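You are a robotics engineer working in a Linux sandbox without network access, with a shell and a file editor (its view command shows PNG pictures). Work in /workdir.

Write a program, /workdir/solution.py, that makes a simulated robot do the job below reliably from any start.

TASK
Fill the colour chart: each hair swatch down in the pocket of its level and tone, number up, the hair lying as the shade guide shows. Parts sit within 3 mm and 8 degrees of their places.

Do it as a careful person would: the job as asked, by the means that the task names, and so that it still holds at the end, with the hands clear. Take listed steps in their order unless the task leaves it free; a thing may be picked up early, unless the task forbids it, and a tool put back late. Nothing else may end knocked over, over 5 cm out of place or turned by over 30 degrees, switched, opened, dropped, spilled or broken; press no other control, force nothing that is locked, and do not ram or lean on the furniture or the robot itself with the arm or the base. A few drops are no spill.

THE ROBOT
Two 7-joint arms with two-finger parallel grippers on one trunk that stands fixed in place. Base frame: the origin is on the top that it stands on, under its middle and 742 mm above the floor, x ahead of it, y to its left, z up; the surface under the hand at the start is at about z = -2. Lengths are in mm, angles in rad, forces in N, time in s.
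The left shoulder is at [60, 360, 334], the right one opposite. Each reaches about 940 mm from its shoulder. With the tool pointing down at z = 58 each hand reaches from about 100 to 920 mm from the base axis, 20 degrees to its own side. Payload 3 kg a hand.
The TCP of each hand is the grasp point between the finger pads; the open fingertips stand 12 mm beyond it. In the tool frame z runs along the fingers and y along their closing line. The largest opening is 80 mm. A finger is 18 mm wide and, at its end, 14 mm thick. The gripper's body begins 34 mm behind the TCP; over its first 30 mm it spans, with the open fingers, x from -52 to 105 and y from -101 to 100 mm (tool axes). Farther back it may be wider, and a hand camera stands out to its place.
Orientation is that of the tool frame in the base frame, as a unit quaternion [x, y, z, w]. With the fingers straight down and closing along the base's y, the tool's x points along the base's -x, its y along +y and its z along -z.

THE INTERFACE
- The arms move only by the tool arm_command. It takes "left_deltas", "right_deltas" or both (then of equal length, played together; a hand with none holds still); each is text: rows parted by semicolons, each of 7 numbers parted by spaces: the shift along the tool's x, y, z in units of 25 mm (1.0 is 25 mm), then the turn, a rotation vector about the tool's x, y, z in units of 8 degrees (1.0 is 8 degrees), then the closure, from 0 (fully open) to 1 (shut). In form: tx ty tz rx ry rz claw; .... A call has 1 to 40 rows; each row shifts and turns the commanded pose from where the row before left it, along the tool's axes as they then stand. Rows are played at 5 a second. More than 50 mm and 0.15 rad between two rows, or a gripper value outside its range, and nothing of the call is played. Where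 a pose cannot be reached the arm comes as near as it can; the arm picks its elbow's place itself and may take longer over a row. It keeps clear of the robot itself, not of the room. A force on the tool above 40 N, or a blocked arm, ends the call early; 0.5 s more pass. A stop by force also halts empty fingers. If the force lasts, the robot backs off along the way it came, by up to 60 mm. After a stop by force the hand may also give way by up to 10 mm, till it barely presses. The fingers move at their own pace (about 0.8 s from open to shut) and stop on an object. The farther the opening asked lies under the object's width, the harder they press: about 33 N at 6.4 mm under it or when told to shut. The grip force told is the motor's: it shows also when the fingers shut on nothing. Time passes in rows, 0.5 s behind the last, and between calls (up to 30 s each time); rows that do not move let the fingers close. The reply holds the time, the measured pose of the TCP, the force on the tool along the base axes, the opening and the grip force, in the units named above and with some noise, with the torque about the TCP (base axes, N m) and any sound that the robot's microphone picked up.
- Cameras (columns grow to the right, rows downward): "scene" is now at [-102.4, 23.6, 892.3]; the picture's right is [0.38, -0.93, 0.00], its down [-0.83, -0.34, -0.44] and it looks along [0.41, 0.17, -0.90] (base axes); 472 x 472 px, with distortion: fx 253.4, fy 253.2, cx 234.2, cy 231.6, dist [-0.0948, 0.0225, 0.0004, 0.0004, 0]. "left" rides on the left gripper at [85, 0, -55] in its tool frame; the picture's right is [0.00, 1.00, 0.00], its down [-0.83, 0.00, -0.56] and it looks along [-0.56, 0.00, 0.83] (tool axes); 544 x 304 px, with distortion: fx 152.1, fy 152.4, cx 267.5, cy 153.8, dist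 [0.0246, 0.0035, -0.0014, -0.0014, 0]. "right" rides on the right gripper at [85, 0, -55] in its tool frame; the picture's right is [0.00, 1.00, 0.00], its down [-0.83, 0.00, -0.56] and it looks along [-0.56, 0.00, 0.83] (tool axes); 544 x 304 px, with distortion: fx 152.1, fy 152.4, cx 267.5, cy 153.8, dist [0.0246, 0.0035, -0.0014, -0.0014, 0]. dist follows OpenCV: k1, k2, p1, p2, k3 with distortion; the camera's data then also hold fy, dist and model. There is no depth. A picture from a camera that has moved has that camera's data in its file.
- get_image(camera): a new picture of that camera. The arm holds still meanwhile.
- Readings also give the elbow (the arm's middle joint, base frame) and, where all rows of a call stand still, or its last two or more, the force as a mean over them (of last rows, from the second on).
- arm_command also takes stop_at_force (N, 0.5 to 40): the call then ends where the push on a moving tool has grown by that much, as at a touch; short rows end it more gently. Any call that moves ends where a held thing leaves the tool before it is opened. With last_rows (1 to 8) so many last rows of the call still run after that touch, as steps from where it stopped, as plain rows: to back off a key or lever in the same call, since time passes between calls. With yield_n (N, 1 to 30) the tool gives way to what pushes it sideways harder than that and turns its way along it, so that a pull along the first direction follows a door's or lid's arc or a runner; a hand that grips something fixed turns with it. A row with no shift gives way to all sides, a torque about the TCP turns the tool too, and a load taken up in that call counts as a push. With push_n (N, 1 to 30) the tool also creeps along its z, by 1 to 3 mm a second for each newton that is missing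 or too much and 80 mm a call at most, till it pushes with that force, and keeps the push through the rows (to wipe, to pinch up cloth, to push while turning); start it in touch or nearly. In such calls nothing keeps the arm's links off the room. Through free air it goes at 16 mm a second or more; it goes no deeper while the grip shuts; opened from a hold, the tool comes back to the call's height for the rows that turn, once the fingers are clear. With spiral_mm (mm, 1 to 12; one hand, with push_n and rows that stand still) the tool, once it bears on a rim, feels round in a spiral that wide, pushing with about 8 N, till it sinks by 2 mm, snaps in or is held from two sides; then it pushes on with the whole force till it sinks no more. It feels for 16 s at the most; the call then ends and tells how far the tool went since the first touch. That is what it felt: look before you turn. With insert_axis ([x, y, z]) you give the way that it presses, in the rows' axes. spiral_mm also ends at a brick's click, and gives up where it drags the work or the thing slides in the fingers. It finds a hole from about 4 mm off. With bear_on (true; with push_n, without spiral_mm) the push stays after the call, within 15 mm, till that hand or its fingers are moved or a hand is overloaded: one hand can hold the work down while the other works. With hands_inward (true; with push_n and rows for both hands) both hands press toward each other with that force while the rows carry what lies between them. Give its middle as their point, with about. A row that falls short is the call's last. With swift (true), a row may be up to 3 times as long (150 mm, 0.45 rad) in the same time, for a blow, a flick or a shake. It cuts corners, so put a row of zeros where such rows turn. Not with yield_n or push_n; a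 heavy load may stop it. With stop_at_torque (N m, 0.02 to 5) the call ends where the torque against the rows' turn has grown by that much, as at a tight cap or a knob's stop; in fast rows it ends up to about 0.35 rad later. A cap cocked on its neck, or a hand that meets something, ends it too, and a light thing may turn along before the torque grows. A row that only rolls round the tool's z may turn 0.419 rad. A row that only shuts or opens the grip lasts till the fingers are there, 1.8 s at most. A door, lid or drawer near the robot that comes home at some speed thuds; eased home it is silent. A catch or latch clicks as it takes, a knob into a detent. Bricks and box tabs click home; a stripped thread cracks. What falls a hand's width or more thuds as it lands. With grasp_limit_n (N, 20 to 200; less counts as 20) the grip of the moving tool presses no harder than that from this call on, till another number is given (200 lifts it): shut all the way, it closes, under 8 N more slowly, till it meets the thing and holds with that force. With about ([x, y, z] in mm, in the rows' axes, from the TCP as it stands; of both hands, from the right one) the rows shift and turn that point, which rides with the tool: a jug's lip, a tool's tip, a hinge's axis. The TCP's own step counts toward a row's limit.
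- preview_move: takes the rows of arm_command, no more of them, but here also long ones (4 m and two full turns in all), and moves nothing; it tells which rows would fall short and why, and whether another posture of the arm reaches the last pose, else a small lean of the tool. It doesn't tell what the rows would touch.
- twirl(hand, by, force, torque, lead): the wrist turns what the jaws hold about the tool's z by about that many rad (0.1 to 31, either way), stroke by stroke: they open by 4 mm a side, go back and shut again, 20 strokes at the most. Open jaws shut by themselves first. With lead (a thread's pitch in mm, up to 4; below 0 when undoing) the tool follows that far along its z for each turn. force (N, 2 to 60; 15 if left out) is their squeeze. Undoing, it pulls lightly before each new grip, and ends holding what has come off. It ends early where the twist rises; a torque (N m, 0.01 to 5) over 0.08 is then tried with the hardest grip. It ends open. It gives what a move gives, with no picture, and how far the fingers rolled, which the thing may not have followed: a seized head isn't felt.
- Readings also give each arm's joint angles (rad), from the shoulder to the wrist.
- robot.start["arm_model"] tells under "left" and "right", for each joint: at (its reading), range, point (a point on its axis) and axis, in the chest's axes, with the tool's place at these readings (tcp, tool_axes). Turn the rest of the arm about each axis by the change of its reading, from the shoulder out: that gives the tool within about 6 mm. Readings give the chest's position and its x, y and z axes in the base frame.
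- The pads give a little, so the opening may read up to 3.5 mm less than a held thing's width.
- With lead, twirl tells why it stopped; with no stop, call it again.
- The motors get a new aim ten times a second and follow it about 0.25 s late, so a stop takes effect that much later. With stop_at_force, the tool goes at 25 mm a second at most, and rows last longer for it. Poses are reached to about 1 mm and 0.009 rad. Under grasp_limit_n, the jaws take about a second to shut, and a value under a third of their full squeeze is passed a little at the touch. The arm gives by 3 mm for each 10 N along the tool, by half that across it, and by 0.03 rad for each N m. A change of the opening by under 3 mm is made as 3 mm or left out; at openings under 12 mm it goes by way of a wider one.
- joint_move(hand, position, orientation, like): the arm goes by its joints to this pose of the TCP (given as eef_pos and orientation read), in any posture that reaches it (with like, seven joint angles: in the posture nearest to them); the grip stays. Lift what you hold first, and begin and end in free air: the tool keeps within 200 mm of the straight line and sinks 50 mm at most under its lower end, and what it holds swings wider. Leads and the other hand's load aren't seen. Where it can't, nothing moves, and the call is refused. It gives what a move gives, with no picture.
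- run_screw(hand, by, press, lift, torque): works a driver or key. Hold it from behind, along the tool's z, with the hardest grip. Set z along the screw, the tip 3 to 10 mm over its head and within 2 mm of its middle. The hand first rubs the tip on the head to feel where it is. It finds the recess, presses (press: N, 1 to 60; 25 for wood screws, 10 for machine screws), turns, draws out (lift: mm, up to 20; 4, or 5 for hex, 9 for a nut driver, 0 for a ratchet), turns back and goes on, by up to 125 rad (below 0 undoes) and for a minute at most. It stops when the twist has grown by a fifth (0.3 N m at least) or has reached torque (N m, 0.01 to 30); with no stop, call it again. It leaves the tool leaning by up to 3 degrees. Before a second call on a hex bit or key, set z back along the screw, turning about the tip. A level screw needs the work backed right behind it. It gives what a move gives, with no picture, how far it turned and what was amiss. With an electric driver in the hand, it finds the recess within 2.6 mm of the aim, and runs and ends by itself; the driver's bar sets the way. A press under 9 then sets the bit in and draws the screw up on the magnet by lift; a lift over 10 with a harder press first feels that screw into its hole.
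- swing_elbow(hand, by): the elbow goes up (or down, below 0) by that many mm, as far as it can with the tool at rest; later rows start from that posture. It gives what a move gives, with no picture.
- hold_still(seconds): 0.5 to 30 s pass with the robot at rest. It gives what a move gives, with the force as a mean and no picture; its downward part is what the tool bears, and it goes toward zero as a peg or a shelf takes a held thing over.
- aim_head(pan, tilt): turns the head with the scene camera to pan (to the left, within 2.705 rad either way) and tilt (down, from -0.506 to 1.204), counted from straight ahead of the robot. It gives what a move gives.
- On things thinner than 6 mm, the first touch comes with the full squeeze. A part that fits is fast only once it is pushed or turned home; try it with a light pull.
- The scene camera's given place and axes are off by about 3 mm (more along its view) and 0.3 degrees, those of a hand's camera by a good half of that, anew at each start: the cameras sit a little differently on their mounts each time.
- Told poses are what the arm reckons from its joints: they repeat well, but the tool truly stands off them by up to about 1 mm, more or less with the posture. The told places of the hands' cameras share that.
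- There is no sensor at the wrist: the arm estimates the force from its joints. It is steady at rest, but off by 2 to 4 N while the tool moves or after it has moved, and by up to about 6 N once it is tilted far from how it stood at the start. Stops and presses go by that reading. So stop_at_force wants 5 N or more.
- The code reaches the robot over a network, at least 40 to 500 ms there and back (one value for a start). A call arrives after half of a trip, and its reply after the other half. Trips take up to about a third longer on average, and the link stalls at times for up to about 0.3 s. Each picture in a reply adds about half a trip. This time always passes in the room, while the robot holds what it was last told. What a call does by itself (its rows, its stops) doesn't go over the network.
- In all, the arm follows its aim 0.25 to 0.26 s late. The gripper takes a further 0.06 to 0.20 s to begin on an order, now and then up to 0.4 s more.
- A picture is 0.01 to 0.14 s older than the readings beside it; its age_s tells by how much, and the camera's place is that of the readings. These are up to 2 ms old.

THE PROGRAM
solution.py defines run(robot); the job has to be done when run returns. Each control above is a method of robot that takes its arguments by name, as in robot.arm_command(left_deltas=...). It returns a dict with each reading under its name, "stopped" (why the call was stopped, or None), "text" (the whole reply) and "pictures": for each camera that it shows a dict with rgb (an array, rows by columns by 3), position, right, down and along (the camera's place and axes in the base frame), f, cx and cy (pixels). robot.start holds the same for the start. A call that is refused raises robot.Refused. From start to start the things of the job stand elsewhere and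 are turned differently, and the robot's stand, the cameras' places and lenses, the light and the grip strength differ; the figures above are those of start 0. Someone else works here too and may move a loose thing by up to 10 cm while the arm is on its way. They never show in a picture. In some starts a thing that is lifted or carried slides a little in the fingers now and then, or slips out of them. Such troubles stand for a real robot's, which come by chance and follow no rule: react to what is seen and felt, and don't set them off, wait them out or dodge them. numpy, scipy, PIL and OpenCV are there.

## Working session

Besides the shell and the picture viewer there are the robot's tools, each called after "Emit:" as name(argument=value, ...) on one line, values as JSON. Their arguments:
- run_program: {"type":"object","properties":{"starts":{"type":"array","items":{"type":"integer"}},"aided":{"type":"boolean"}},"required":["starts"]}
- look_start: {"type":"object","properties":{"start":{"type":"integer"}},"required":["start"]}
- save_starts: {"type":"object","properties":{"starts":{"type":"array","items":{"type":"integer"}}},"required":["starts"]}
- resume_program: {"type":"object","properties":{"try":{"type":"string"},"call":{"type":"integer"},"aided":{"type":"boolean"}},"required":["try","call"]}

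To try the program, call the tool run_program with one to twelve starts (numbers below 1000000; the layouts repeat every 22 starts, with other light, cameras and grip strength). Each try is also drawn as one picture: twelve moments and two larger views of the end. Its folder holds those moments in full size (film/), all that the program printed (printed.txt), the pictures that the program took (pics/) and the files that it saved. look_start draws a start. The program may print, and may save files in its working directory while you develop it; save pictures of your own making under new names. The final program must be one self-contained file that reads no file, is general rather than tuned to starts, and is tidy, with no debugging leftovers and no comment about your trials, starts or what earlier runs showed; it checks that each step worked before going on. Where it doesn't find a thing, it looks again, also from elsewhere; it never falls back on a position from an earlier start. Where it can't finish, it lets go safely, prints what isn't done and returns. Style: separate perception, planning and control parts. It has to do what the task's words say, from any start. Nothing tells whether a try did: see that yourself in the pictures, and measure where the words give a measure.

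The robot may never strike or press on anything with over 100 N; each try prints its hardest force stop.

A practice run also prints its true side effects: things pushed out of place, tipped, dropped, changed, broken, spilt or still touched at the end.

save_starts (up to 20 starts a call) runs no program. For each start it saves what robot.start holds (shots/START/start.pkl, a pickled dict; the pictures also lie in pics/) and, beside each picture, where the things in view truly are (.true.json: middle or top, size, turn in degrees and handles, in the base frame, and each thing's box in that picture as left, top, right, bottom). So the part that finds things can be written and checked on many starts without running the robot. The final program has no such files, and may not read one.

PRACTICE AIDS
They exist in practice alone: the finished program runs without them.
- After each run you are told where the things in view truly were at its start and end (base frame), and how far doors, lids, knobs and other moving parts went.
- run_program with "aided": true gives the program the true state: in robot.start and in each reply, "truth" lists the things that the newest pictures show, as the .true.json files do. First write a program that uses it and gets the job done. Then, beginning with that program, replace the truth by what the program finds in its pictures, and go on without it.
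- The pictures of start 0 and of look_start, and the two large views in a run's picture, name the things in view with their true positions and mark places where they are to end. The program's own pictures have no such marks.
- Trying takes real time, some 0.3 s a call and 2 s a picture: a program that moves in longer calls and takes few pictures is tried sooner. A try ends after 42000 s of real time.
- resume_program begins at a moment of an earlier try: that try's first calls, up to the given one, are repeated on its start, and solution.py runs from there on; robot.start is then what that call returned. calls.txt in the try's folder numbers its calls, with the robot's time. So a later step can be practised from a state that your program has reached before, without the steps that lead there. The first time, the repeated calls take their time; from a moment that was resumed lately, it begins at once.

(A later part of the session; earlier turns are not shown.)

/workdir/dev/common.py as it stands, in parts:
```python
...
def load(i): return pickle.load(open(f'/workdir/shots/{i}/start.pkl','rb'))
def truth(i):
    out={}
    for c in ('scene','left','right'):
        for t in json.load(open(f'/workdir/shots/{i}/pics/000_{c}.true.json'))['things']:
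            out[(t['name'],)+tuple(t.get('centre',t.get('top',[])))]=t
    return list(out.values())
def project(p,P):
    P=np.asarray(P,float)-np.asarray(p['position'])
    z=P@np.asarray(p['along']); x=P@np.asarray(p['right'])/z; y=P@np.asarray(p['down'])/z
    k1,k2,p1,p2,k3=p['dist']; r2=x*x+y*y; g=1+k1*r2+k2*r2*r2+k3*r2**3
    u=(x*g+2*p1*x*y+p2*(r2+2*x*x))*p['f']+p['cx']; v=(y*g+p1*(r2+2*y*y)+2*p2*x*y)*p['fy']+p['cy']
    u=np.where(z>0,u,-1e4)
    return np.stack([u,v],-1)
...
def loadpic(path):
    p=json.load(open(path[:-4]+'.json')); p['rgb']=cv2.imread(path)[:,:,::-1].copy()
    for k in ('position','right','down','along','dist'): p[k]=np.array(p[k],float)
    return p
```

View /workdir/tmp/a.png

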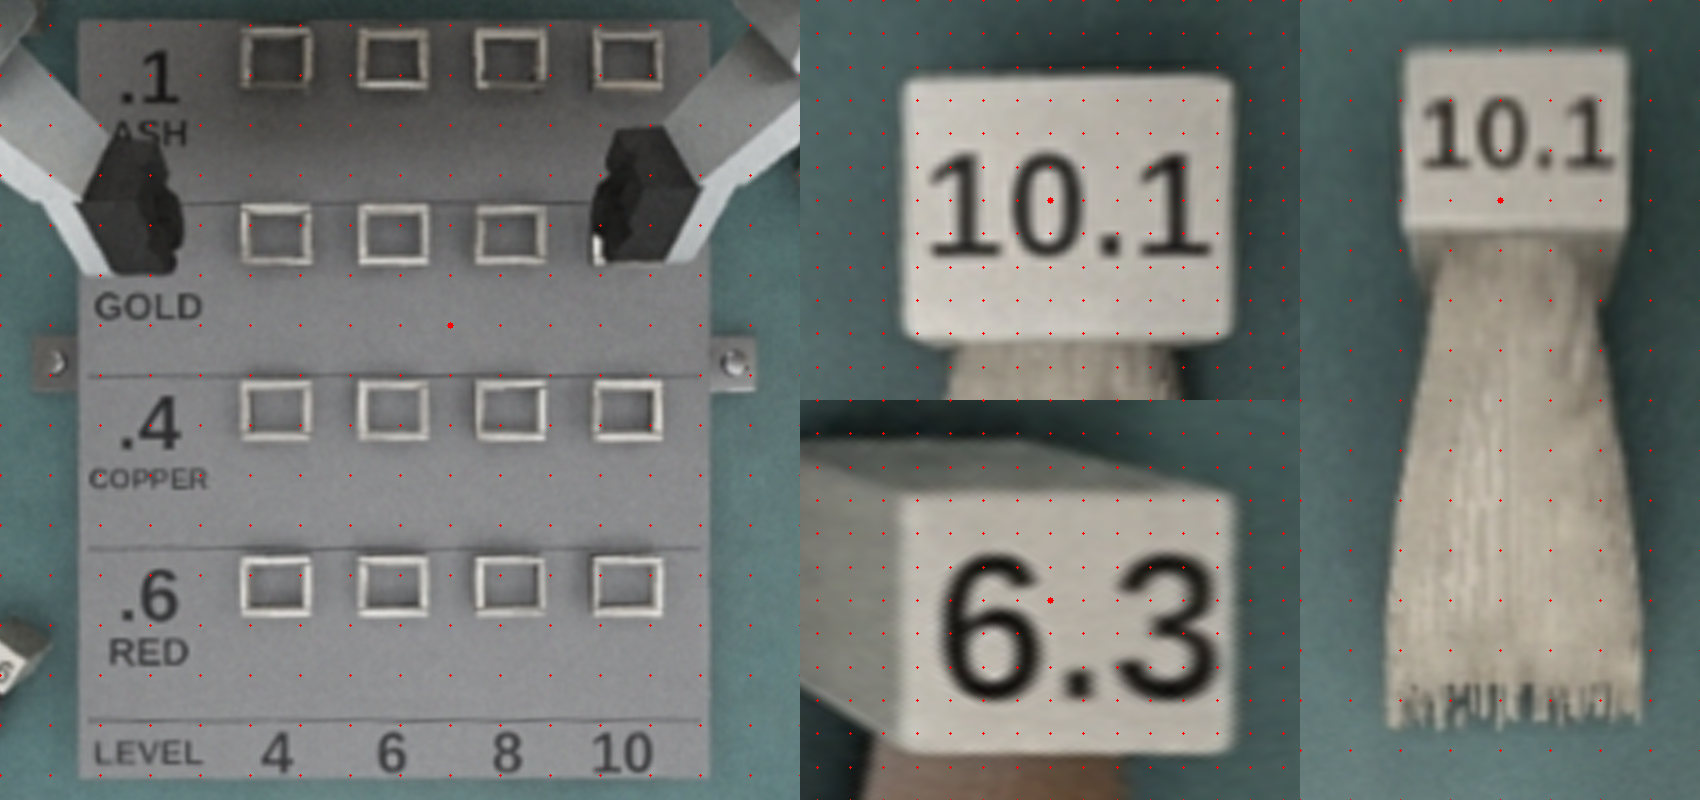

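```bash
mkdir -p /workdir/dev/src; cd /workdir/dev/src; cat > a_geometry.py <<'E'
"""Fill the colour chart: every hair swatch into the pocket of its level and tone.

Parts of this file: geometry, perception, planning, control and the job itself.
Poses are 4 x 4 matrices in the base frame; lengths are in mm and angles in rad.
Chart, guide and swatch frames have x to the right of their print, y away from
the reader and z up. A swatch's origin is under the middle of its block, and its
hair points along -y.
"""
import functools
import itertools
from dataclasses import dataclass, field

import cv2
import numpy as np
from scipy import ndimage
from scipy.optimize import least_squares, linear_sum_assignment
from scipy.spatial.transform import Rotation

# ----------------------------------------------------------------------------
# Geometry
# ----------------------------------------------------------------------------

HANDS = ("left", "right")
LEVELS = ("4", "6", "8", "10")
TONES = (".1", ".3", ".4", ".6")
SHADES = tuple(level + tone for tone in TONES for level in LEVELS)

BLOCK_WIDTH, BLOCK_DEPTH, BLOCK_HEIGHT = 20.0, 16.0, 18.0
BLOCK_BOX = ((-10, -8, 0), (10, 8, BLOCK_HEIGHT))
HAIR_BOX = ((-12.5, -48, 3), (12.5, -8, 14))

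BOARD_HEIGHT, RIM_HEIGHT = 10.0, 5.0
COLUMN_X = 46.0 * np.array([-1.5, -0.5, 0.5, 1.5])
ROW_Y = 69.0 * np.array([1.5, 0.5, -0.5, -1.5])
BOARD_BOX = ((-148.5, -181, 0), (104, 122.5, BOARD_HEIGHT))
TABS_BOX = ((-167, -26, 0), (122, -4, 5))

GUIDE_WIDTH, GUIDE_DEPTH, GUIDE_HEIGHT = 420.0, 193.0, 265.0

FINGERTIP = 12.4
FULL_OPENING = 80.0
ARM_PLATES = (((-110, 255, -15), (165, 465, 0)), ((-110, -465, -15), (165, -255, 0)))
POST_PLATE = ((-120, -28, 87), (87, 28, 105))

UP = np.array([0.0, 0.0, 1.0])


def pose_of(position=(0, 0, 0), turn=(0, 0, 0)):
    """Pose from a position and a rotation vector; both may be stacks."""
    position, turn = np.broadcast_arrays(np.asarray(position, float), np.asarray(turn, float))
    stack = position.shape[:-1]
    pose = np.zeros(stack + (4, 4))
    pose[..., :3, :3] = Rotation.from_rotvec(turn.reshape(-1, 3).copy()).as_matrix().reshape(stack + (3, 3))
    pose[..., :3, 3] = position
    pose[..., 3, 3] = 1
    return pose


def shift(x=0.0, y=0.0, z=0.0):
    return pose_of((x, y, z))


def level_pose(x, y, z, yaw):
    x, y, z, yaw = np.broadcast_arrays(x, y, z, yaw)
    return pose_of(np.stack([x, y, z], -1), yaw[..., None] * UP)


def moved(pose, by):
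    """The pose shifted along the base axes."""
    return pose_of(by) @ pose


def inverse(pose):
    return np.linalg.inv(pose)


def place_of(pose):
    return pose[..., :3, 3]


def yaw_of(pose):
    return np.arctan2(pose[1, 0] - pose[0, 1], pose[0, 0] + pose[1, 1])


def tilt_of(pose):
    return np.arccos(np.clip(pose[..., 2, 2], -1, 1))


def transform(pose, points):
    """Points (n, 3) of a frame, or of a stack of frames, in the frame above."""
    return np.asarray(points, float) @ np.swapaxes(pose[..., :3, :3], -1, -2) + pose[..., None, :3, 3]


def turn_between(a, b):
    """Rotation vector, in a's axes, that turns pose a into pose b."""
    return Rotation.from_matrix(a[:3, :3].T @ b[:3, :3]).as_rotvec()


def length(vectors):
    return np.linalg.norm(vectors, axis=-1)


def unit(vectors):
    return vectors / (length(vectors)[..., None] + 1e-9)


def wrapped(angle):
    return (angle + np.pi) % (2 * np.pi) - np.pi


def grid(*axes):
    """All combinations of the given values, one to a row."""
    return np.stack(np.meshgrid(*axes, indexing="ij"), -1).reshape(-1, len(axes)).astype(float)


def span(reach, step):
    """Values from -reach to reach that include zero."""
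    return step * np.arange(-int(reach / step + 1e-6), int(reach / step + 1e-6) + 1)


def corners(box, margin=0.0):
    return grid(*zip(np.subtract(box[0], margin), np.add(box[1], margin)))


def box_distance(points, box):
    """Signed distance of points from an axis-parallel box."""
    beyond = np.maximum(np.subtract(box[0], points), np.subtract(points, box[1]))
    return length(np.maximum(beyond, 0)) + np.minimum(beyond.max(-1), 0)


@dataclass
class Chart:
    """The chart's pose (origin on the table, under the pockets' middle) and its headings."""

    pose: np.ndarray
    levels: tuple = LEVELS
    tones: tuple = TONES

    @property
    def table(self):
        return self.pose[2, 3]

    def seat(self, shade):
        """Where a swatch belongs, in the chart's frame."""
        level, tone = shade[:-2], shade[-2:]
        return shift(COLUMN_X[self.levels.index(level)], ROW_Y[self.tones.index(tone)], BOARD_HEIGHT)

    def pocket(self, shade):
        return self.pose @ self.seat(shade)


E
cat > b_perception.py <<'E'
# ----------------------------------------------------------------------------
# Perception
# ----------------------------------------------------------------------------

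# Bold digits in thousandths of the font size: lines (x0, y0, x1, y1) and
# elliptic arcs (x, y, x radius, y radius, from degrees, to degrees).
GLYPHS = {
    "0": [(278, 400, 167, 243, 0, 180), (278, 288, 167, 243, 180, 360), (111, 288, 111, 400), (445, 288, 445, 400)],
    "1": [(110, 55, 490, 55), (302, 60, 302, 635), (270, 625, 120, 535)],
    "3": [(272, 497, 156, 144, -100, 160), (272, 200, 175, 153, -165, 100)],
    "4": [(385, 50, 385, 635), (335, 630, 75, 215), (70, 195, 500, 195)],
    "6": [(288, 222, 160, 174, 0, 360), (296, 360, 186, 281, 45, 215)],
    "8": [(278, 503, 152, 140, 0, 360), (278, 202, 172, 156, 0, 360)],
    ".": [(139, 74, 20, 20, 0, 360)],
}
STROKE, DIGIT_HEIGHT, DIGIT_ADVANCE = 122, 688, 556
TEXEL = 0.25
SWATCH_TEXT_WIDTH = 17.5


class View:
    """A picture together with the camera that took it."""

    def __init__(self, picture, mount=(0, 0, 0), blur=0.9):
        axes = np.column_stack([picture["right"], picture["down"], picture["along"]])
        self.pose = pose_of(picture["position"], Rotation.from_matrix(axes).as_rotvec()) @ pose_of(mount)
        self.focal = np.array([picture["f"], picture.get("fy", picture["f"])])
        self.centre = np.array([picture["cx"], picture["cy"]])
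        self.distortion = picture.get("dist", np.zeros(5))
        self.blur = blur
        self.rgb = np.asarray(picture["rgb"], np.float32)
        self.grey = self.rgb.mean(2)
        red, green, blue = cv2.split(cv2.GaussianBlur(self.rgb, (0, 0), 0.7))
        self.teal = (green + blue - 2 * red) / (red + green + blue + 30)
        self.open = np.ones(self.grey.shape, np.uint8)

    def project(self, points):
        local = (points - place_of(self.pose)) @ self.pose[:3, :3]
        depth = np.maximum(local[..., 2], 1e-3)
        x, y = np.clip(local[..., 0] / depth, -4, 4), np.clip(local[..., 1] / depth, -4, 4)
        k1, k2, p1, p2, k3 = self.distortion
        r2 = x * x + y * y
        gain = 1 + r2 * (k1 + r2 * (k2 + r2 * k3))
        bent = [x * gain + 2 * p1 * x * y + p2 * (r2 + 2 * x * x), y * gain + 2 * p2 * x * y + p1 * (r2 + 2 * y * y)]
        return np.stack(bent, -1) * self.focal + self.centre

    def sample(self, image, points):
        return pixel_values(image, self.project(points))

    def sees(self, points):
        pixels = self.project(points)
        return ndimage.map_coordinates(self.open, [pixels[..., 1], pixels[..., 0]], order=0) > 0

    def hide(self, points):
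        """Leave out what lies behind the convex body with these corners."""
        cv2.fillConvexPoly(self.open, cv2.convexHull(np.round(self.project(points)).astype(np.int32)), 0)

    def hide_gripper(self, tool, opening):
        for side in (-1, 1):
            tip = grid((-11, 11), side * (opening / 2 + np.array([0, 16])), (-7, 13))
            root = grid((-12, 12), side * (opening / 2 + np.array([0, 29])), (-36, -20))
            self.hide(transform(tool, np.vstack([tip, root])))
        for y in span(100, 20):
            self.hide(transform(tool, grid((-22, 24), (y - 11, y + 11), (-60, -32))))

    def stretch(self, pose):
        """Pixels per mm along the x and y of a frame, as the columns of a matrix."""
        pixels = self.project(transform(pose, [(0, 0, 0), (1, 0, 0), (0, 1, 0)]))
        return (pixels[1:] - pixels[0]).T

    def sharpness(self, pose):
        """Resolved points per mm in the plane of a frame, in its worse direction."""
        return np.linalg.svd(self.stretch(pose), compute_uv=False)[-1] / self.blur


def pixel_values(image, pixels):
    return ndimage.map_coordinates(image, [pixels[..., 1], pixels[..., 0]], float, order=1, mode="nearest")


def texel_axes(size):
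    return np.meshgrid(span(size[0] / 2, TEXEL), span(size[1] / 2, TEXEL), indexing="ij")


def draw_rectangle(size, width, depth):
    x, y = texel_axes(size)
    return np.clip((width / 2 - abs(x)) / TEXEL + 0.5, 0, 1) * np.clip((depth / 2 - abs(y)) / TEXEL + 0.5, 0, 1)


def text_advance(text):
    return DIGIT_ADVANCE * (len(text) - text.count(".") / 2)


def draw_text(size, text, font_size):
    """Share of ink in each texel of a patch with the text in its middle."""
    ink = np.zeros((DIGIT_HEIGHT + 200, int(text_advance(text)) + 200), np.uint8)
    for index, letter in enumerate(text):
        left = 100 + int(text_advance(text[:index]))
        for x, y, *rest in GLYPHS[letter]:
            if len(rest) == 2:
                cv2.line(ink, (left + x, 100 + y), (left + rest[0], 100 + rest[1]), 1, STROKE)
            else:
                cv2.ellipse(ink, (left + x, 100 + y), rest[:2], 0, rest[2], rest[3], 1, STROKE)
    scale = 1000 / font_size
    smooth = cv2.blur(ink.astype(np.float32), (int(TEXEL * scale) | 1,) * 2)
    return pixel_values(smooth, np.stack(texel_axes(size), -1) * scale + np.array(ink.shape[::-1]) / 2)


class Pattern:
    """A flat patch that shows one of several known images."""

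    def __init__(self, images, window, step):
        self.images = np.asarray(images, np.float32)
        self.points = grid(span(window[0] / 2, step), span(window[1] / 2, step), [0])
        middle = np.array(self.images.shape[1:]) // 2
        self.texels = tuple((np.round(self.points[:, :2] / TEXEL).astype(int) + middle).T)
        self.shading = np.linalg.qr(self.points + UP)[0]

    def normalised(self, values):
        """Values without their brightness, contrast and even shading."""
        return unit(values - values @ self.shading @ self.shading.T)

    def expected(self, view, pose):
        """The images as that camera would blur them."""
        pixels = grid(span(4, TEXEL), span(4, TEXEL)) @ view.stretch(pose).T
        kernel = np.exp(-0.5 * (length(pixels) / view.blur) ** 2).reshape(len(span(4, TEXEL)), -1)
        blurred = [cv2.filter2D(image, -1, kernel / kernel.sum()) for image in self.images]
        return self.normalised(np.array([image[self.texels] for image in blurred]))

    def seen(self, view, poses):
        return self.normalised(view.sample(view.grey, transform(poses, self.points)))

    def match(self, view, poses):
        """Correlation with each image, for one pose or for a stack of nearby poses."""
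        typical = poses if poses.ndim == 2 else poses[len(poses) // 2]
        return self.seen(view, poses) @ self.expected(view, typical).T

    def in_sight(self, view, pose, share=0.99):
        facing = unit(place_of(view.pose) - place_of(pose)) @ pose[:3, 2] > 0.15
        return facing and view.sees(transform(pose, self.points)).mean() >= share


def draw_swatch_top(shade, size=(30, 30)):
    ink = draw_text(size, shade, 1000 * SWATCH_TEXT_WIDTH / text_advance(shade))
    return 0.45 + 0.55 * draw_rectangle(size, BLOCK_WIDTH, BLOCK_DEPTH) - 0.9 * ink


NUMBER = Pattern([draw_swatch_top(shade) for shade in SHADES], (18, 13), 0.5)
NUMBER_PLACE = shift(z=BLOCK_HEIGHT)
RIM = Pattern([draw_rectangle((44, 40), 28.4, 24.4) - draw_rectangle((44, 40), 21.6, 17.6)], (34, 30), 1)
RIM_PLACE = shift(z=RIM_HEIGHT - 0.4)
LEVEL_HEADING = Pattern([-draw_text((40, 30), level, 23) for level in LEVELS], (30, 18), 1)
LEVEL_PLACES = [shift(x, -170.8, BOARD_HEIGHT) for x in COLUMN_X]
TONE_HEADING = Pattern([-draw_text((40, 36), tone, 30.5) for tone in TONES], (30, 26), 1)
TONE_PLACES = [shift(-120.8, y - 4.7, BOARD_HEIGHT) for y in ROW_Y]


def refine(pose, spread, clues, prior=None):
    """Fit a thing's pose to clues (view, pattern, image index, place on the thing).

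    spread tells how far it may be off the prior along and about its own axes.
    """
    spread = np.asarray(spread, float)
    free = np.flatnonzero(spread)
    prior = pose if prior is None else prior
    expected = [pattern.expected(view, pose @ place)[index] for view, pattern, index, place in clues]

    def posed(values):
        change = np.zeros(6)
        change[free] = values * spread[free]
        return prior @ pose_of(change[:3], change[3:])

    def misfit(values):
        trial = posed(values)
        seen = [pattern.seen(view, trial @ place) for view, pattern, _, place in clues]
        return np.concatenate([a - b for a, b in zip(seen, expected)] + [0.02 * values])

    start = np.r_[place_of(inverse(prior) @ pose), turn_between(prior, pose)][free] / spread[free]
    return posed(least_squares(misfit, start + 1e-3, method="lm", xtol=1e-4, ftol=1e-6, max_nfev=200).x)


def climb(score, start, steps, halvings=4):
    """Pattern search for the best of a score that takes a stack of parameter rows."""
    best, steps = np.asarray(start, float), np.asarray(steps, float)
    around = grid(*[(0, -1, 1)] * len(best))
    for _ in range(80):
        trials = best + around * steps
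        scores = score(trials)
        best = trials[scores.argmax()]
        if scores.argmax() == 0:
            steps, halvings = steps / 2, halvings - 1
            if halvings < 0:
                break
    return best, scores.max()


def find_camera_mount(views, tools):
    """How far a hand camera sits off its told place, from the edges of the open finger pads."""
    half, back, top, tip = PAD_OUTLINE
    share = np.linspace(0.25, 0.8, 8)[:, None]
    edges, outward = [], []
    for side in (-1, 1):
        inner, outer = side * (FULL_OPENING / 2 + 1), side * (FULL_OPENING / 2 + back)
        line = np.array([(half, inner, tip), (half, outer, tip), (half, outer, top), (-half, outer, top), (-half, inner, top)])
        edges += [a + share * (b - a) for a, b in zip(line, line[1:])]
        outward += [(0, 0, 1), (0, side, 0), (0, side, 0), (-1.5, 0, 0)]
    edges, outward = np.array(edges), 0.6 * np.array(outward)[:, None]

    def contrast(mounts):
        steps = []
        for view, tool in zip(views, tools):
            offsets = (mounts @ view.pose[:3, :3].T)[:, None, None]
            light, dark = (view.sample(view.grey, transform(tool, edges + s * outward) - offsets) for s in (1, -1))
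            steps.append(np.arcsinh((light - dark) / 10).mean((1, 2)))
        return np.mean(steps, 0)

    trials = grid(span(6, 0.6), span(6, 0.6), span(9, 1))
    return climb(contrast, trials[contrast(trials).argmax()], (0.3, 0.3, 0.5))[0]


PAD_OUTLINE = (9.5, 9.0, -4.8, 10.3)


def table_likeness(view):
    """Picture with 1 where the table's teal shows and 0 where something else does."""
    values = view.teal[(view.open > 0) & (view.grey > 30)]
    table = np.median(values[values > np.percentile(values, 97) - 0.1])
    return np.clip((view.teal - table + 0.15) / 0.1, 0, 1)


def outline_samples(outline, gap, count=12):
    """Points just inside and just outside the edges of a flat counter-clockwise outline."""
    outline = np.asarray(outline, float)
    normal = unit(np.cross(outline[1] - outline[0], outline[2] - outline[1]))
    share = np.linspace(0.04, 0.96, count)[:, None]
    on = np.vstack([a + share * (b - a) for a, b in zip(outline, outline[1:])])
    inward = np.repeat(unit(np.cross(normal, np.diff(outline, axis=0))), count, 0)
    return on + gap * inward, on - gap * inward


def find_outline(view, outline, height, trials):
    """The level pose, near one of the trials (x, y, yaw), at which an outline stands out from the table."""
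    table = table_likeness(view)

    def contrast(rows, gaps):
        poses = level_pose(rows[:, 0], rows[:, 1], height, rows[:, 2])
        scores = []
        for gap in gaps:
            inside, outside = (view.sample(table, transform(poses, p)) for p in outline_samples(outline, gap))
            scores.append((outside * (1 - inside) - inside).mean(1))
        return np.mean(scores, 0)

    rough = np.concatenate([contrast(part, [18]) for part in np.array_split(trials, 20)])
    fine = functools.partial(contrast, gaps=(3, 7, 14))
    fits = [climb(fine, start, (6, 6, 0.03)) for start in trials[np.argsort(-rough)[:5]]]
    (x, y, yaw), score = max(fits, key=lambda fit: fit[1])
    return level_pose(x, y, height, yaw) if score > 0.3 else None


def find_chart_outline(view):
    """Rough pose of the chart, taken to face the robot."""
    (x0, y0, _), (x1, y1, z) = BOARD_BOX
    outline = [(x0, y0, z), (x1, y0, z), (x1, y1, z), (x0, y1, z), (x0, y0, z)]
    return find_outline(view, outline, -5.0, grid(np.arange(150, 750, 20), span(500, 20), span(1.5, 0.1) - np.pi / 2))


def find_guide(view, chart):
    """Pose of the shade guide's foot, from the lower part of its leaning face."""
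    x, y, z = GUIDE_WIDTH / 2, GUIDE_DEPTH / 4, GUIDE_HEIGHT / 4
    outline = [(-x, y, z), (-x, 0, 0), (0, 0, 0), (x, 0, 0), (x, y, z)]
    trials = grid(np.arange(200, 900, 20), span(600, 20), yaw_of(chart.pose) + span(0.8, 0.08))
    return find_outline(view, outline, chart.table, trials)


def guide_corners(guide, margin=0.0):
    section = [(-margin, 0), (GUIDE_DEPTH + margin, 0), (GUIDE_DEPTH, GUIDE_HEIGHT + margin)]
    return transform(guide, [(s * (GUIDE_WIDTH / 2 + margin), y, z) for s in (-1, 1) for y, z in section])


def chart_clues(view, chart, filled=()):
    """The chart's marks in sight: headings, empty pockets and the numbers in filled ones."""
    marks = [(LEVEL_HEADING, LEVELS.index(level), place) for level, place in zip(chart.levels, LEVEL_PLACES)]
    marks += [(TONE_HEADING, TONES.index(tone), place) for tone, place in zip(chart.tones, TONE_PLACES)]
    for index, shade in enumerate(SHADES):
        seat = chart.seat(shade)
        marks.append((NUMBER, index, seat @ NUMBER_PLACE) if shade in filled else (RIM, 0, seat @ RIM_PLACE))
    return [(view, *mark) for mark in marks if mark[0].in_sight(view, chart.pose @ mark[2])]


def clue_scores(clues, poses):
    return np.array([pattern.match(view, poses @ place)[..., index] for view, pattern, index, place in clues])


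def locate_chart(view, rough):
    """Exact pose of the chart from its pockets' rims, or None."""
    clues = [clue for clue in chart_clues(view, Chart(rough)) if clue[1] is RIM]
    if len(clues) < 6:
        return None

    def score(rows):
        return clue_scores(clues, rough @ level_pose(*rows.T)).mean(0)

    trials = grid(span(15, 2.5), span(15, 2.5), [0], span(0.03, 0.03))
    best, _ = climb(score, trials[score(trials).argmax()], (1.5, 1.5, 3, 0.01), 1)
    pose = refine(rough @ level_pose(*best), (5, 5, 5, 0, 0, 0.05), clues)
    return pose if np.median(clue_scores(clues, pose)) > 0.6 else None


def read_headings(views, pose, pattern, places, names):
    """The order of the chart's levels or tones, or None where it can't be read."""
    scores = np.zeros((len(places), len(names)))
    near = pose_of(grid(span(2, 1), span(2, 1), [0]))
    for view, (row, place) in itertools.product(views, enumerate(places)):
        if pattern.in_sight(view, pose @ place):
            scores[row] = np.maximum(scores[row], pattern.match(view, pose @ place @ near).max(0))
    rows, order = linear_sum_assignment(-scores)
    return tuple(names[i] for i in order) if np.sort(scores[rows, order])[1] > 0.75 else None


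def find_blur(view, chart):
    """The blur, in pixels, with which this camera shows the chart's headings."""
    clues = [clue for clue in chart_clues(view, chart) if clue[1] is not RIM]
    scores = {view.blur: 0.0}
    for view.blur in np.arange(0.5, 1.7, 0.1) if clues else ():
        scores[view.blur] = clue_scores(clues, chart.pose).mean()
    view.blur = max(scores, key=scores.get)
    return view.blur


def locate_pocket(view, chart, shade, filled):
    """Pose of one pocket as this camera sees it, from the marks nearest to it."""
    seat = chart.seat(shade)
    clues = sorted(chart_clues(view, chart, filled), key=lambda clue: length(place_of(clue[3]) - place_of(seat)))[:8]
    pose = chart.pose
    for least in (0.3, 0.7):
        clues = [clue for clue, score in zip(clues, clue_scores(clues, pose)) if score > least]
        if len(clues) < 2:
            return chart.pose @ seat
        pose = refine(pose, (1, 1, 1, 0, 0, 0.005), clues, chart.pose)
    return pose @ seat


@dataclass
class Reading:
    """A swatch's number as one picture shows it."""

    pose: np.ndarray
    scores: np.ndarray
    sharpness: float

    @property
    def shade(self):
        return SHADES[self.scores.argmax()]

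    @property
    def evidence(self):
        """Log-likelihood of each shade against the best one."""
        misfit = np.log(1.03 - self.scores)
        return min(self.sharpness, 2.0) ** 2 * (misfit.min() - misfit)


def number_clues(views, shade):
    return [(view, NUMBER, SHADES.index(shade), NUMBER_PLACE) for view in views]


def read_number(view, guess):
    """Read the number of a level block that lies near the guess, either way round."""
    steps = grid(span(2, 1), span(2, 1), [0], span(0.24, 0.12))
    trials = [guess @ level_pose(0, 0, 0, quarter * np.pi / 2) @ level_pose(*steps.T) for quarter in range(4)]
    rough = np.vstack([NUMBER.match(view, poses @ NUMBER_PLACE) for poses in trials])
    if rough.max() < 0.55:
        return None
    scores, fits = rough.max(0), {}
    for index in np.argsort(-scores)[:4]:
        start = np.vstack(trials)[rough[:, index].argmax()]
        pose = refine(start, (3, 3, 1, 0, 0, 0.2), number_clues([view], SHADES[index]))
        matches = NUMBER.match(view, pose @ NUMBER_PLACE)
        scores = np.maximum(scores, matches)
        fits[matches.max()] = pose
    pose = fits[max(fits)]
    if max(fits) < 0.8 or not NUMBER.in_sight(view, pose @ NUMBER_PLACE, 0.9):
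        return None
    return Reading(pose, scores, view.sharpness(pose @ NUMBER_PLACE))


def find_numbers(view, around, reach, floor):
    """Readings of all blocks that stand number up at that height within reach of a point."""
    axis = span(reach + 15, 1.0)
    points = grid(around[0] + axis, around[1] + axis, [floor + BLOCK_HEIGHT]).reshape(len(axis), len(axis), 3)
    top_view = view.sample(view.grey, points).astype(np.float32)
    block = ndimage.gaussian_filter(NUMBER.images.mean(0), 0.9 / TEXEL)
    yaws = np.arange(0, 180, 15)
    turned = [ndimage.rotate(block, yaw, reshape=False, order=1, mode="nearest")[8:-8:4, 8:-8:4] for yaw in yaws]
    matches = np.array([cv2.matchTemplate(top_view, image, cv2.TM_CCOEFF_NORMED) for image in turned])
    border = len(turned[0]) // 2
    points = points[border:-border, border:-border]
    best = matches.max(0) * view.sees(points)
    peaks = np.argwhere((best == ndimage.maximum_filter(best, 11)) & (best > 0.4))
    readings = []
    for i, j in sorted(peaks, key=lambda peak: -best[tuple(peak)])[:16]:
        guess = level_pose(*points[i, j, :2], floor, np.radians(yaws[matches[:, i, j].argmax()]))
        known = any(length(place_of(other.pose) - place_of(guess)) < 14 for other in readings)
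        if not known and view.sharpness(guess @ NUMBER_PLACE) > 0.5:
            readings += filter(None, [read_number(view, guess)])
    return readings


def find_table_outline(view, height):
    """Convex outline (x, y) of the table top as far as it shows."""
    points = grid(np.arange(-400, 1300, 10), span(1100, 10), [height]).reshape(170, -1, 3)
    table = (view.sample(table_likeness(view), points) > 0.5) & view.sees(points)
    labels, _ = ndimage.label(ndimage.binary_opening(table, iterations=2))
    large = (np.bincount(labels.ravel())[labels] > 150) & (labels > 0)
    return cv2.convexHull(points[large][:, :2].astype(np.float32))[:, 0]


def inside_distance(outline, points):
    """How far points lie inside a convex counter-clockwise outline."""
    along = unit(np.roll(outline, -1, 0) - outline)
    inward = np.column_stack([-along[:, 1], along[:, 0]])
    return (points[..., :2] @ inward.T - (outline * inward).sum(1)).min(-1)


def find_spots(view, outline, height):
    """Middles of the swatch-sized things on the table, in the parts of a view that aren't hidden."""
    step = 3.0
    x, y = (np.arange(low, high, step) for low, high in zip(outline.min(0), outline.max(0)))
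    points = grid(x, y, [height + 10]).reshape(len(x), len(y), 3)
    things = (view.sample(table_likeness(view), points) < 0.6) & view.sees(points)
    labels, count = ndimage.label(ndimage.binary_opening(things & (inside_distance(outline, points) > 30)))
    spots = []
    for label in range(1, count + 1):
        blob = points[labels == label]
        if 200 < len(blob) * step ** 2 < 8000:
            spots.append(blob.mean(0) - 10 * UP)
    return spots


E
cd ..; cat > build.sh <<'E'
#!/bin/bash
# build.sh [debug]
cd /workdir/dev; cat src/[a-y]_*.py > sol.py
if [ -n "$1" ]; then cat sol.py "$@" > ../solution.py; else cp sol.py ../solution.py; fi
E
chmod +x build.sh; cat src/[a-y]_*.py > sol.py; cat > t_scene.py <<'E'
from common import load,truth,pickle
from sol import *
import time
out={};ims=[]
for i in range(22):
    s=load(i);t=time.time();v=View(s['pictures']['scene']);T=truth(i)
    c=find_chart_outline(v);c[2,3]=T[0]['foot_top_z'][0];g=find_guide(v,Chart(c));o=find_table_outline(v,c[2,3])
    out[i]=(c,g,o)
    gt=[t for t in T if t['name']!='hair swatch']
    print(i,place_of(c).round(),np.degrees(yaw_of(c)).round(1),'guide',place_of(inverse(c)@g).round(),np.degrees(yaw_of(g)).round(1),(place_of(g@shift(0,96.5))[:2]-gt[0]['centre'][:2]).round() if gt else '',gt[0]['yaw'] if gt else '','%.1fs'%(time.time()-t))
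    im=s['pictures']['scene']['rgb'][:,:,::-1].copy()
    for P in (transform(c,corners(BOARD_BOX)),guide_corners(g),np.c_[o,np.full(len(o),-5)]):
        cv2.polylines(im,[cv2.convexHull(v.project(P).round().astype(np.int32))],True,(0,0,255))
    ims.append(im[60:360,60:420])
pickle.dump(out,open('scenes.pkl','wb'))
ims+= [ims[0]*0]*3
cv2.imwrite('../tmp/a.png',np.vstack([np.hstack(ims[r*5:r*5+5]) for r in range(5)]))
E
python3 t_scene.py
```

```text
0 [358. 126.  -2.] -134.0 guide [ 10. 211.   0.] -134.0   0.6s
1 [414.  22.   0.] -100.2 guide [-21. 194.   0.] -100.1   0.7s
2 [410.   3.  -5.] -100.0 guide [-52. 195.   0.] -99.9   0.6s
3 [383. -32.  -5.] -83.2 guide [-14. 201.   0.] -83.7 [7. 1.] -84.0 0.7s
4 [396. -23.  -5.] -91.6 guide [-22. 199.   0.] -91.3   0.7s
5 [404.   1.  -4.] -94.9 guide [107. 171.   0.] -93.0   0.7s
6 [400. -90.  -4.] -75.7 guide [-53. 198.   0.] -79.6   0.8s
7 [420. 103.  -4.] -98.1 guide [-50. 203.   0.] -100.3   0.8s
8 [384. -39.  -2.] -90.6 guide [-24. 204.   0.] -92.1   0.7s
9 [328. -34.  -1.] -91.3 guide [-86. 212.   0.] -90.0   0.6s
10 [372.  -7.  -8.] -95.1 guide [  5. 193.   0.] -96.2   0.7s
11 [347. -79.  -9.] -105.0 guide [-64. 177.   0.] -105.6 [16. -5.] -106.0 0.6s
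12 [379. 197.  -1.] -83.9 guide [-13. 214.   0.] -84.4 [7. 4.] -84.0 0.7s
13 [392. -86.  -7.] -77.1 guide [ 10. 152.   0.] -79.5   0.7s
14 [354. 133.  -9.] -123.5 guide [-89. 191.   0.] -123.4 [11. 14.] -124.0 0.6s
15 [380. -42. -10.] -90.3 guide [ 63. 202.   0.] -89.0   0.6s
16 [400.  75.  -4.] -94.0 guide [-20. 208.   0.] -93.7 [5. 9.] -94.0 0.6s
17 [331. -53.  -6.] -88.7 guide [ -0. 205.   0.] -87.1   0.7s
18 [394. 105.  -5.] -88.9 guide [-41. 214.   0.] -89.5 [5. 4.] -90.0 0.6s
19 [397.  50. -10.] -104.8 guide [ 69. 195.   0.] -102.9 [8. 0.] -103.0 0.5s
20 [344. -61.  -3.] -79.8 guide [-22. 197.   0.] -80.0   0.5s
21 [404. -43.  -7.] -78.3 guide [ -8. 213.   0.] -78.1   0.6s
```

View /workdir/tmp/a.png

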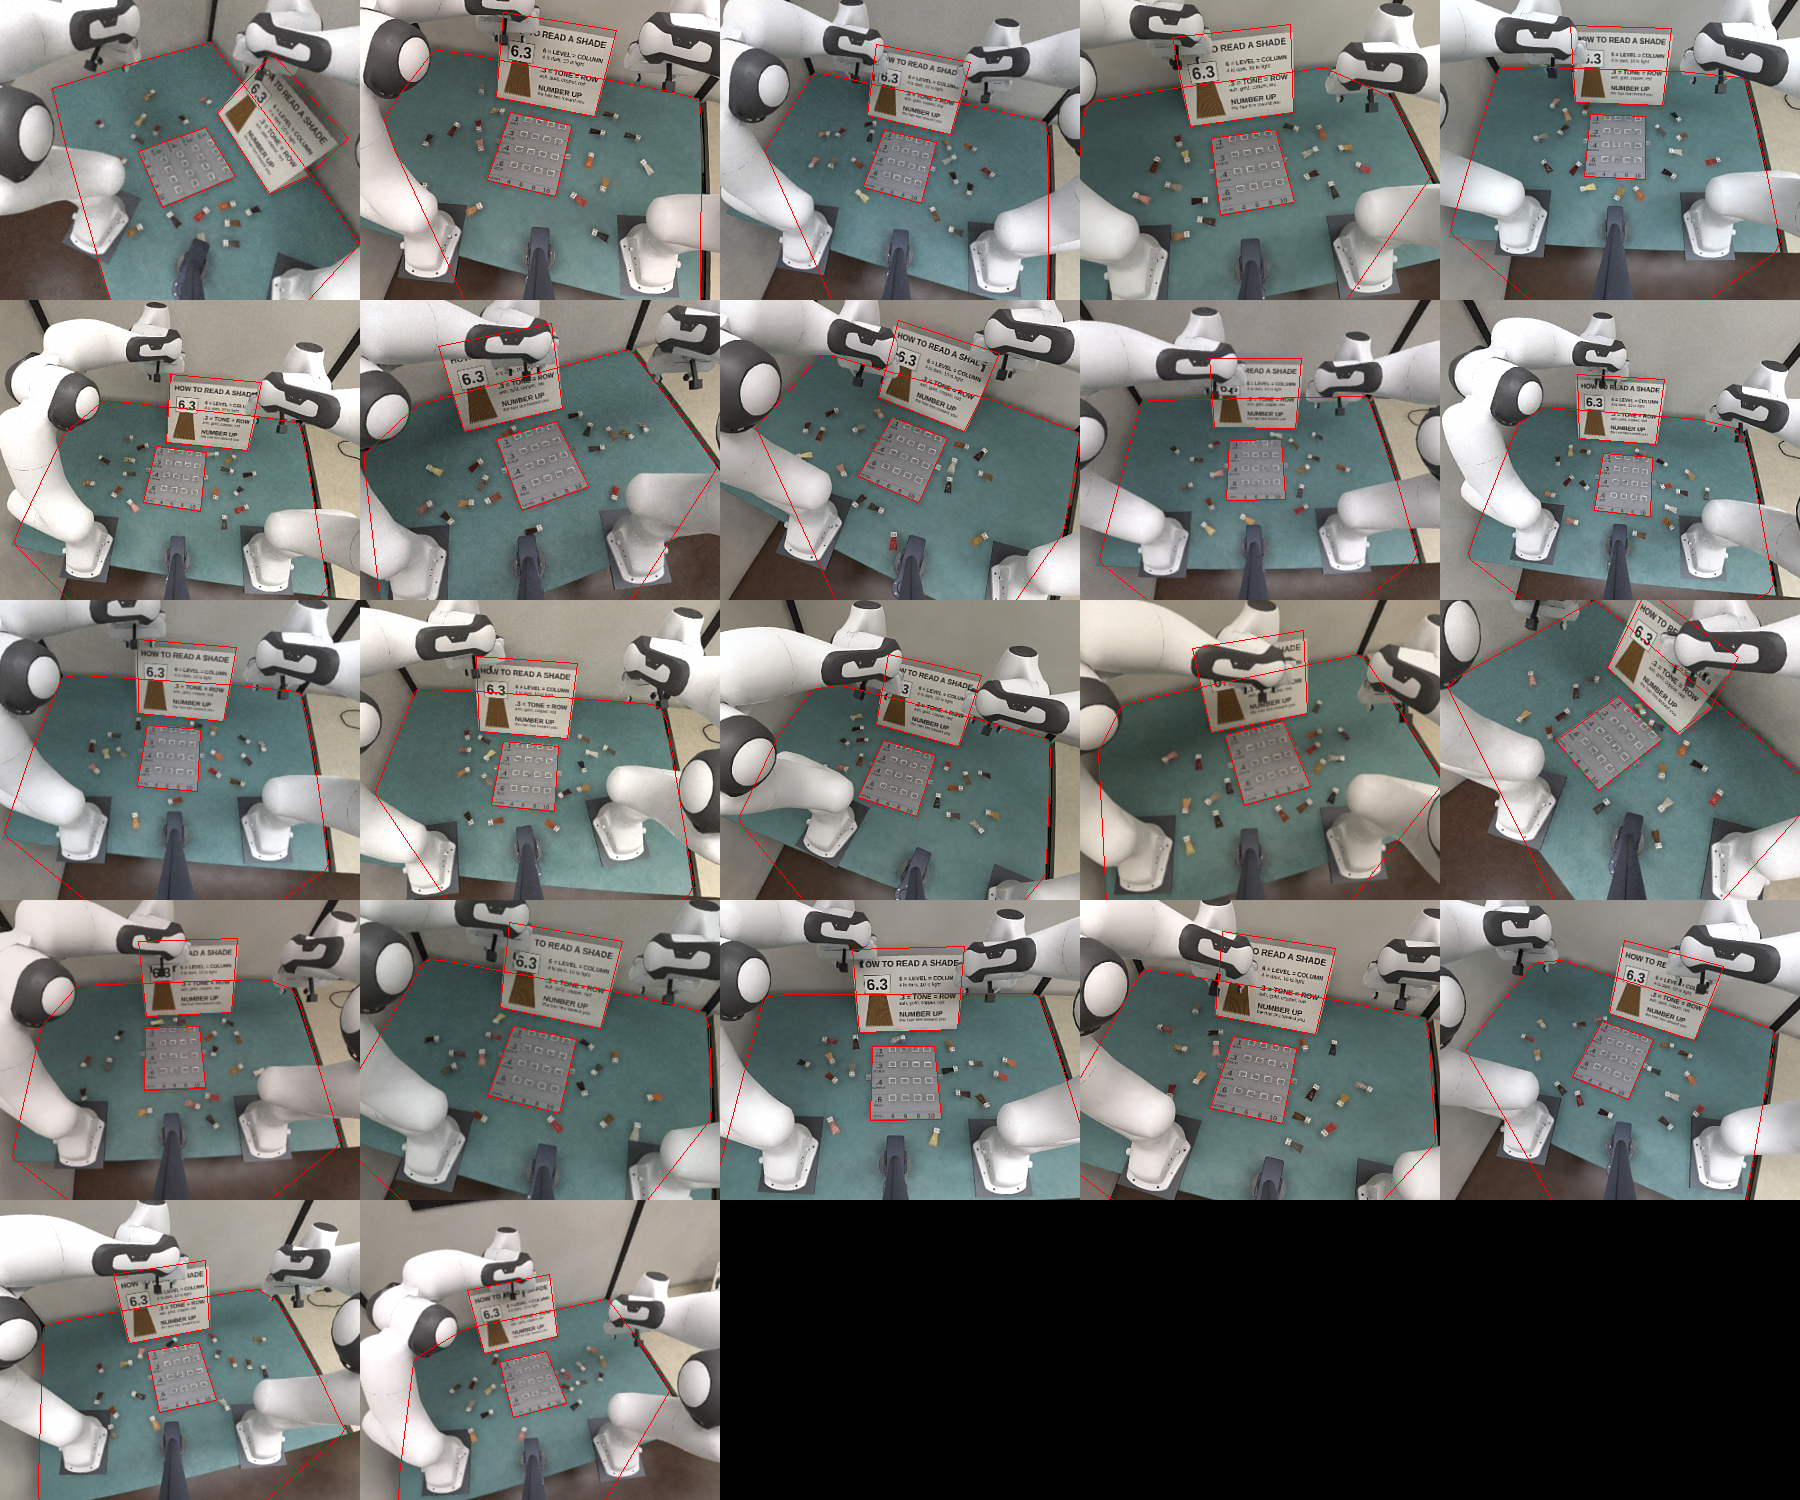

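```bash
cd /workdir/dev; sed -i 's|self.teal = (green + blue - 2 \* red) / (red + green + blue + 30)|self.teal = 2 * (green - red) / (red + green + blue + 30)|' src/b_perception.py; cat src/[a-y]_*.py > sol.py; cat > t_hand.py <<'E'
from common import load,truth,pickle,loadpic
from sol import *
import time
np.set_printoptions(suppress=True,precision=2,linewidth=200)
def tool(s,h): return pose_of(s[h+'_eef_pos'],Rotation.from_quat(s[h+'_orientation']).as_rotvec())
M=[]
for i in range(22):
    s=load(i)
    for h in HANDS:
        v=View(s['pictures'][h]);m=find_camera_mount([v],[tool(s,h)]);M.append(place_of(inverse(tool(s,h))@v.pose@pose_of(m)))
        if i==4:print(h,m)
M=np.array(M);print(M[::2].mean(0),M[1::2].mean(0),M.std(0))
s=load(4);c,g,o=pickle.load(open('scenes.pkl','rb'))[4]
T=np.array([[t['centre'][0]-20*np.sin(np.radians(t['yaw'])),t['centre'][1]+20*np.cos(np.radians(t['yaw'])),t['yaw']] for t in truth(4)])
for d,ks,h in (('005_start4',('006','003','008','010','045','047','050','053','055'),'right'),('004_start4',('002','004','006'),'left')):
    v0=View(s['pictures'][h]);rel=inverse(v0.pose)@tool(s,h);m=find_camera_mount([v0],[tool(s,h)]);blur=.9;ch=None
    for k in ks:
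        p=loadpic(f'/workdir/runs/{d}/pics/{k}_{h}.png');tl=View(p).pose@rel;v=View(p,m,blur);v.hide_gripper(tl,{'050':45,'053':45,'055':19.2}.get(k,80))
        t=time.time();cp=locate_chart(v,c)
        print(k,'mount',find_camera_mount([View(p)],[tl]) if k<'050' else '',end=' ')
        if cp is not None:
            if ch is None: ch=Chart(cp);blur=find_blur(v,ch)
            print(place_of(cp),np.degrees(yaw_of(cp)).round(2),blur,clue_scores(chart_clues(v,Chart(cp)),cp),place_of(locate_pocket(v,ch,'8.4',())),end='')
            if k=='006' and h=='right':
                print(read_headings([v],cp,LEVEL_HEADING,LEVEL_PLACES,LEVELS),read_headings([v],cp,TONE_HEADING,TONE_PLACES,TONES))
            for cl in chart_clues(v,Chart(cp)):
                if cl[1] is not RIM: print(place_of(inverse(cp)@refine(cp,(3,3,0,0,0,0),[cl]))[:2],end='')
        print('%.1fs'%(time.time()-t));t=time.time()
        for r in find_numbers(v,place_of(v.pose),300,-5):
            e=T-np.r_[place_of(r.pose)[:2],np.degrees(yaw_of(r.pose))];e=e[length(e[:,:2]).argmin()]
            print('    ',r.shade,np.sort(r.scores)[-2:],'sharp %.2f ev %.1f z %.1f'%(r.sharpness,np.sort(r.evidence)[-2],r.pose[2,3]),e,'%.1fs'%(time.time()-t))
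E
python3 t_hand.py
```

```text
left [ 0.99  0.51 -1.19]
right [ 1.63  0.09 -2.16]
[ 85.47   0.41 -54.69] [ 85.93   0.32 -55.29] [1.26 1.12 1.86]
006 mount [ 1.57 -0.11 -2.12] [396.39 -26.12  -4.87] -91.44 0.6 [0.94 0.9  0.94 0.93 0.96 0.97 0.9  0.94 0.87 0.91 0.9  0.9  0.88 0.91 0.88 0.84 0.87] [361.37 -48.3    4.89]('4', '6', '8', '10') None
[-0.55 -0.1 ][-0.82 -0.12][-0.47 -0.21][-0.52 -0.27][0.05 0.13][-0.22  0.2 ]1.2s
     8.4 [0.95 0.96] sharp 1.23 ev -0.3 z -6.0 [1.27 1.24 0.02] 2.6s
     4.3 [0.85 0.92] sharp 1.20 ev -0.7 z -9.2 [-1.   -4.52  0.14] 2.6s
     4.6 [0.88 0.97] sharp 1.26 ev -1.4 z -6.4 [ 1.71  2.43 -0.18] 2.6s
     6.6 [0.94 0.96] sharp 1.20 ev -0.3 z -6.0 [ 0.89  0.04 -0.51] 2.6s
     6.3 [0.92 0.94] sharp 1.26 ev -0.3 z -6.2 [ 0.02  2.6  -0.7 ] 2.6s
     4.4 [0.87 0.92] sharp 1.23 ev -0.5 z -10.5 [ 2.15 -6.66 -0.61] 2.6s
     10.1 [0.95 0.96] sharp 1.24 ev -0.3 z -6.5 [1.03 2.76 0.05] 2.6s
     10.3 [0.91 0.94] sharp 1.22 ev -0.4 z -6.9 [ 2.68 -0.49  0.38] 2.6s
003 mount [ 1.65  0.28 -2.16] [396.7  -26.02  -5.01] -91.52 0.6 [0.97 0.96 0.95 0.95 0.94 0.93 0.93 0.93 0.93 0.89 0.94 0.86 0.92 0.91 0.9  0.88 0.87 0.86 0.86] [361.71 -48.24   4.67][-0.15  0.2 ][-0.21 -0.12][-0.14 -0.23][-0.42 -0.15]1.2s
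     6.1 [0.91 0.92] sharp 0.72 ev -0.0 z -6.4 [-1.03  2.12 -0.97] 2.4s
     6.3 [0.93 0.94] sharp 0.82 ev -0.1 z -5.7 [-0.34  1.91 -0.02] 2.4s
     4.3 [0.86 0.92] sharp 0.78 ev -0.3 z -6.7 [-0.8  -2.18  0.22] 2.4s
     10.4 [0.84 0.84] sharp 0.51 ev -0.0 z -13.2 [-7.89 -8.42  1.42] 2.4s
     4.1 [0.9 0.9] sharp 0.57 ev -0.0 z -11.5 [-5.06  9.75 -2.65] 2.4s
     10.1 [0.92 0.95] sharp 1.11 ev -0.4 z -6.5 [ 0.31  2.9  -0.49] 2.4s
008 mount [ 1.63  0.06 -2.16] [396.39 -25.82  -5.31] -91.39 0.6 [0.93 0.91 0.85 0.85 0.88 0.84 0.79 0.76 0.77 0.75 0.75] [361.37 -48.02   4.63][-0.28  0.23][-0.59 -0.11]0.8s
010 mount [ 1.65  0.37 -2.06] [396.58 -25.8   -4.84] -91.39 0.6 [0.94 0.84 0.88 0.85 0.86 0.84 0.81 0.79] [361.49 -47.94   5.21][-0.2  -0.03]0.7s
     6.1 [0.87 0.87] sharp 0.89 ev -0.0 z -5.5 [-1.94  3.35 -0.09] 2.1s
045 mount [ 1.61  0.04 -2.22] 0.1s
     6.4 [0.88 0.88] sharp 0.71 ev -0.0 z -5.9 [ 2.46 -0.96 -0.67] 1.6s
     10.1 [0.88 0.98] sharp 3.84 ev -4.3 z -4.3 [ 0.39  1.03 -0.09] 1.6s
     6.1 [0.93 0.96] sharp 1.63 ev -0.9 z -4.5 [0.44 1.   0.05] 1.6s
047 mount [ 1.63  0.06 -2.19] 0.1s
     6.1 [0.92 0.95] sharp 1.16 ev -0.4 z -3.9 [-0.11  1.07  0.11] 1.8s
     4.6 [0.86 0.94] sharp 1.77 ev -2.2 z -5.1 [1.16 0.32 0.01] 1.8s
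     6.3 [0.92 0.96] sharp 2.85 ev -1.7 z -3.5 [-0.32  0.81 -0.13] 1.8s
     10.1 [0.92 0.98] sharp 2.21 ev -3.4 z -3.6 [-0.07  1.17 -0.03] 1.8s
050 mount  0.0s
     6.1 [0.9  0.92] sharp 0.89 ev -0.2 z -5.4 [-1.1   0.43 -0.87] 1.8s
     4.6 [0.85 0.93] sharp 1.33 ev -0.9 z -5.3 [ 0.95  0.48 -0.07] 1.8s
     6.3 [0.92 0.95] sharp 2.00 ev -1.3 z -4.2 [-0.06  1.38 -0.09] 1.8s
     10.1 [0.94 0.96] sharp 1.51 ev -0.6 z -5.0 [ 0.17  0.94 -0.09] 1.8s
053 mount  0.0s
     4.6 [0.82 0.89] sharp 1.36 ev -0.8 z -6.0 [ 3.17 -1.32 -0.63] 1.6s
     6.3 [0.91 0.94] sharp 2.25 ev -1.2 z -4.4 [-0.39  0.7  -0.1 ] 1.6s
     10.1 [0.92 0.97] sharp 1.58 ev -1.3 z -4.5 [ 0.24  0.59 -0.08] 1.6s
055 mount  0.0s
     4.6 [0.82 0.89] sharp 1.36 ev -0.7 z -6.0 [ 2.77 -1.11 -0.35] 1.6s
     6.3 [0.91 0.94] sharp 2.25 ev -1.2 z -4.4 [-0.47  0.87 -0.07] 1.6s
002 mount [ 0.96  0.43 -1.09] [395.98 -26.02  -4.75] -91.58 0.8999999999999999 [0.98 0.97 0.96 0.94 0.95 0.84 0.89 0.89 0.93 0.93 0.91 0.89 0.92 0.9  0.86 0.87 0.89 0.89 0.89 0.87] [360.87 -48.06   5.46][-0.22 -0.21][-0.39 -0.21][-0.32 -0.08][-0.66 -0.04]1.3s
     8.3 [0.89 0.91] sharp 0.51 ev -0.0 z -9.7 [-0.95 -4.7   1.23] 0.8s
     4.3 [0.94 0.94] sharp 0.51 ev -0.0 z -7.1 [-0.32 -1.36  1.32] 0.8s
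     10.1 [0.94 0.94] sharp 0.63 ev -0.0 z -8.0 [ 1.43  5.42 -1.86] 0.8s
004 mount [ 0.97  0.52 -1.16] [395.74 -25.43  -5.  ] -91.56 0.8999999999999999 [0.98 0.96 0.9  0.94 0.86 0.83 0.89 0.87 0.88 0.93 0.9  0.88 0.87] [360.58 -47.46   5.18][-0.08 -0.12][-0.18 -0.12]0.9s
     6.3 [0.93 0.93] sharp 0.53 ev -0.0 z -6.6 [-0.71  3.44  1.98] 1.2s
     4.3 [0.88 0.93] sharp 0.58 ev -0.1 z -6.3 [-0.15 -1.83 -0.23] 1.2s
006 mount [ 1.01  0.47 -1.06] [396.32 -24.87  -5.12] -91.52 0.8999999999999999 [0.92 0.88 0.89 0.88 0.86 0.92 0.92 0.86 0.83] [361.06 -46.85   5.1 ][-0.58 -0.21]0.7s
     6.3 [0.9 0.9] sharp 0.53 ev -0.0 z -5.8 [-1.66  3.22  2.28] 1.0s
```

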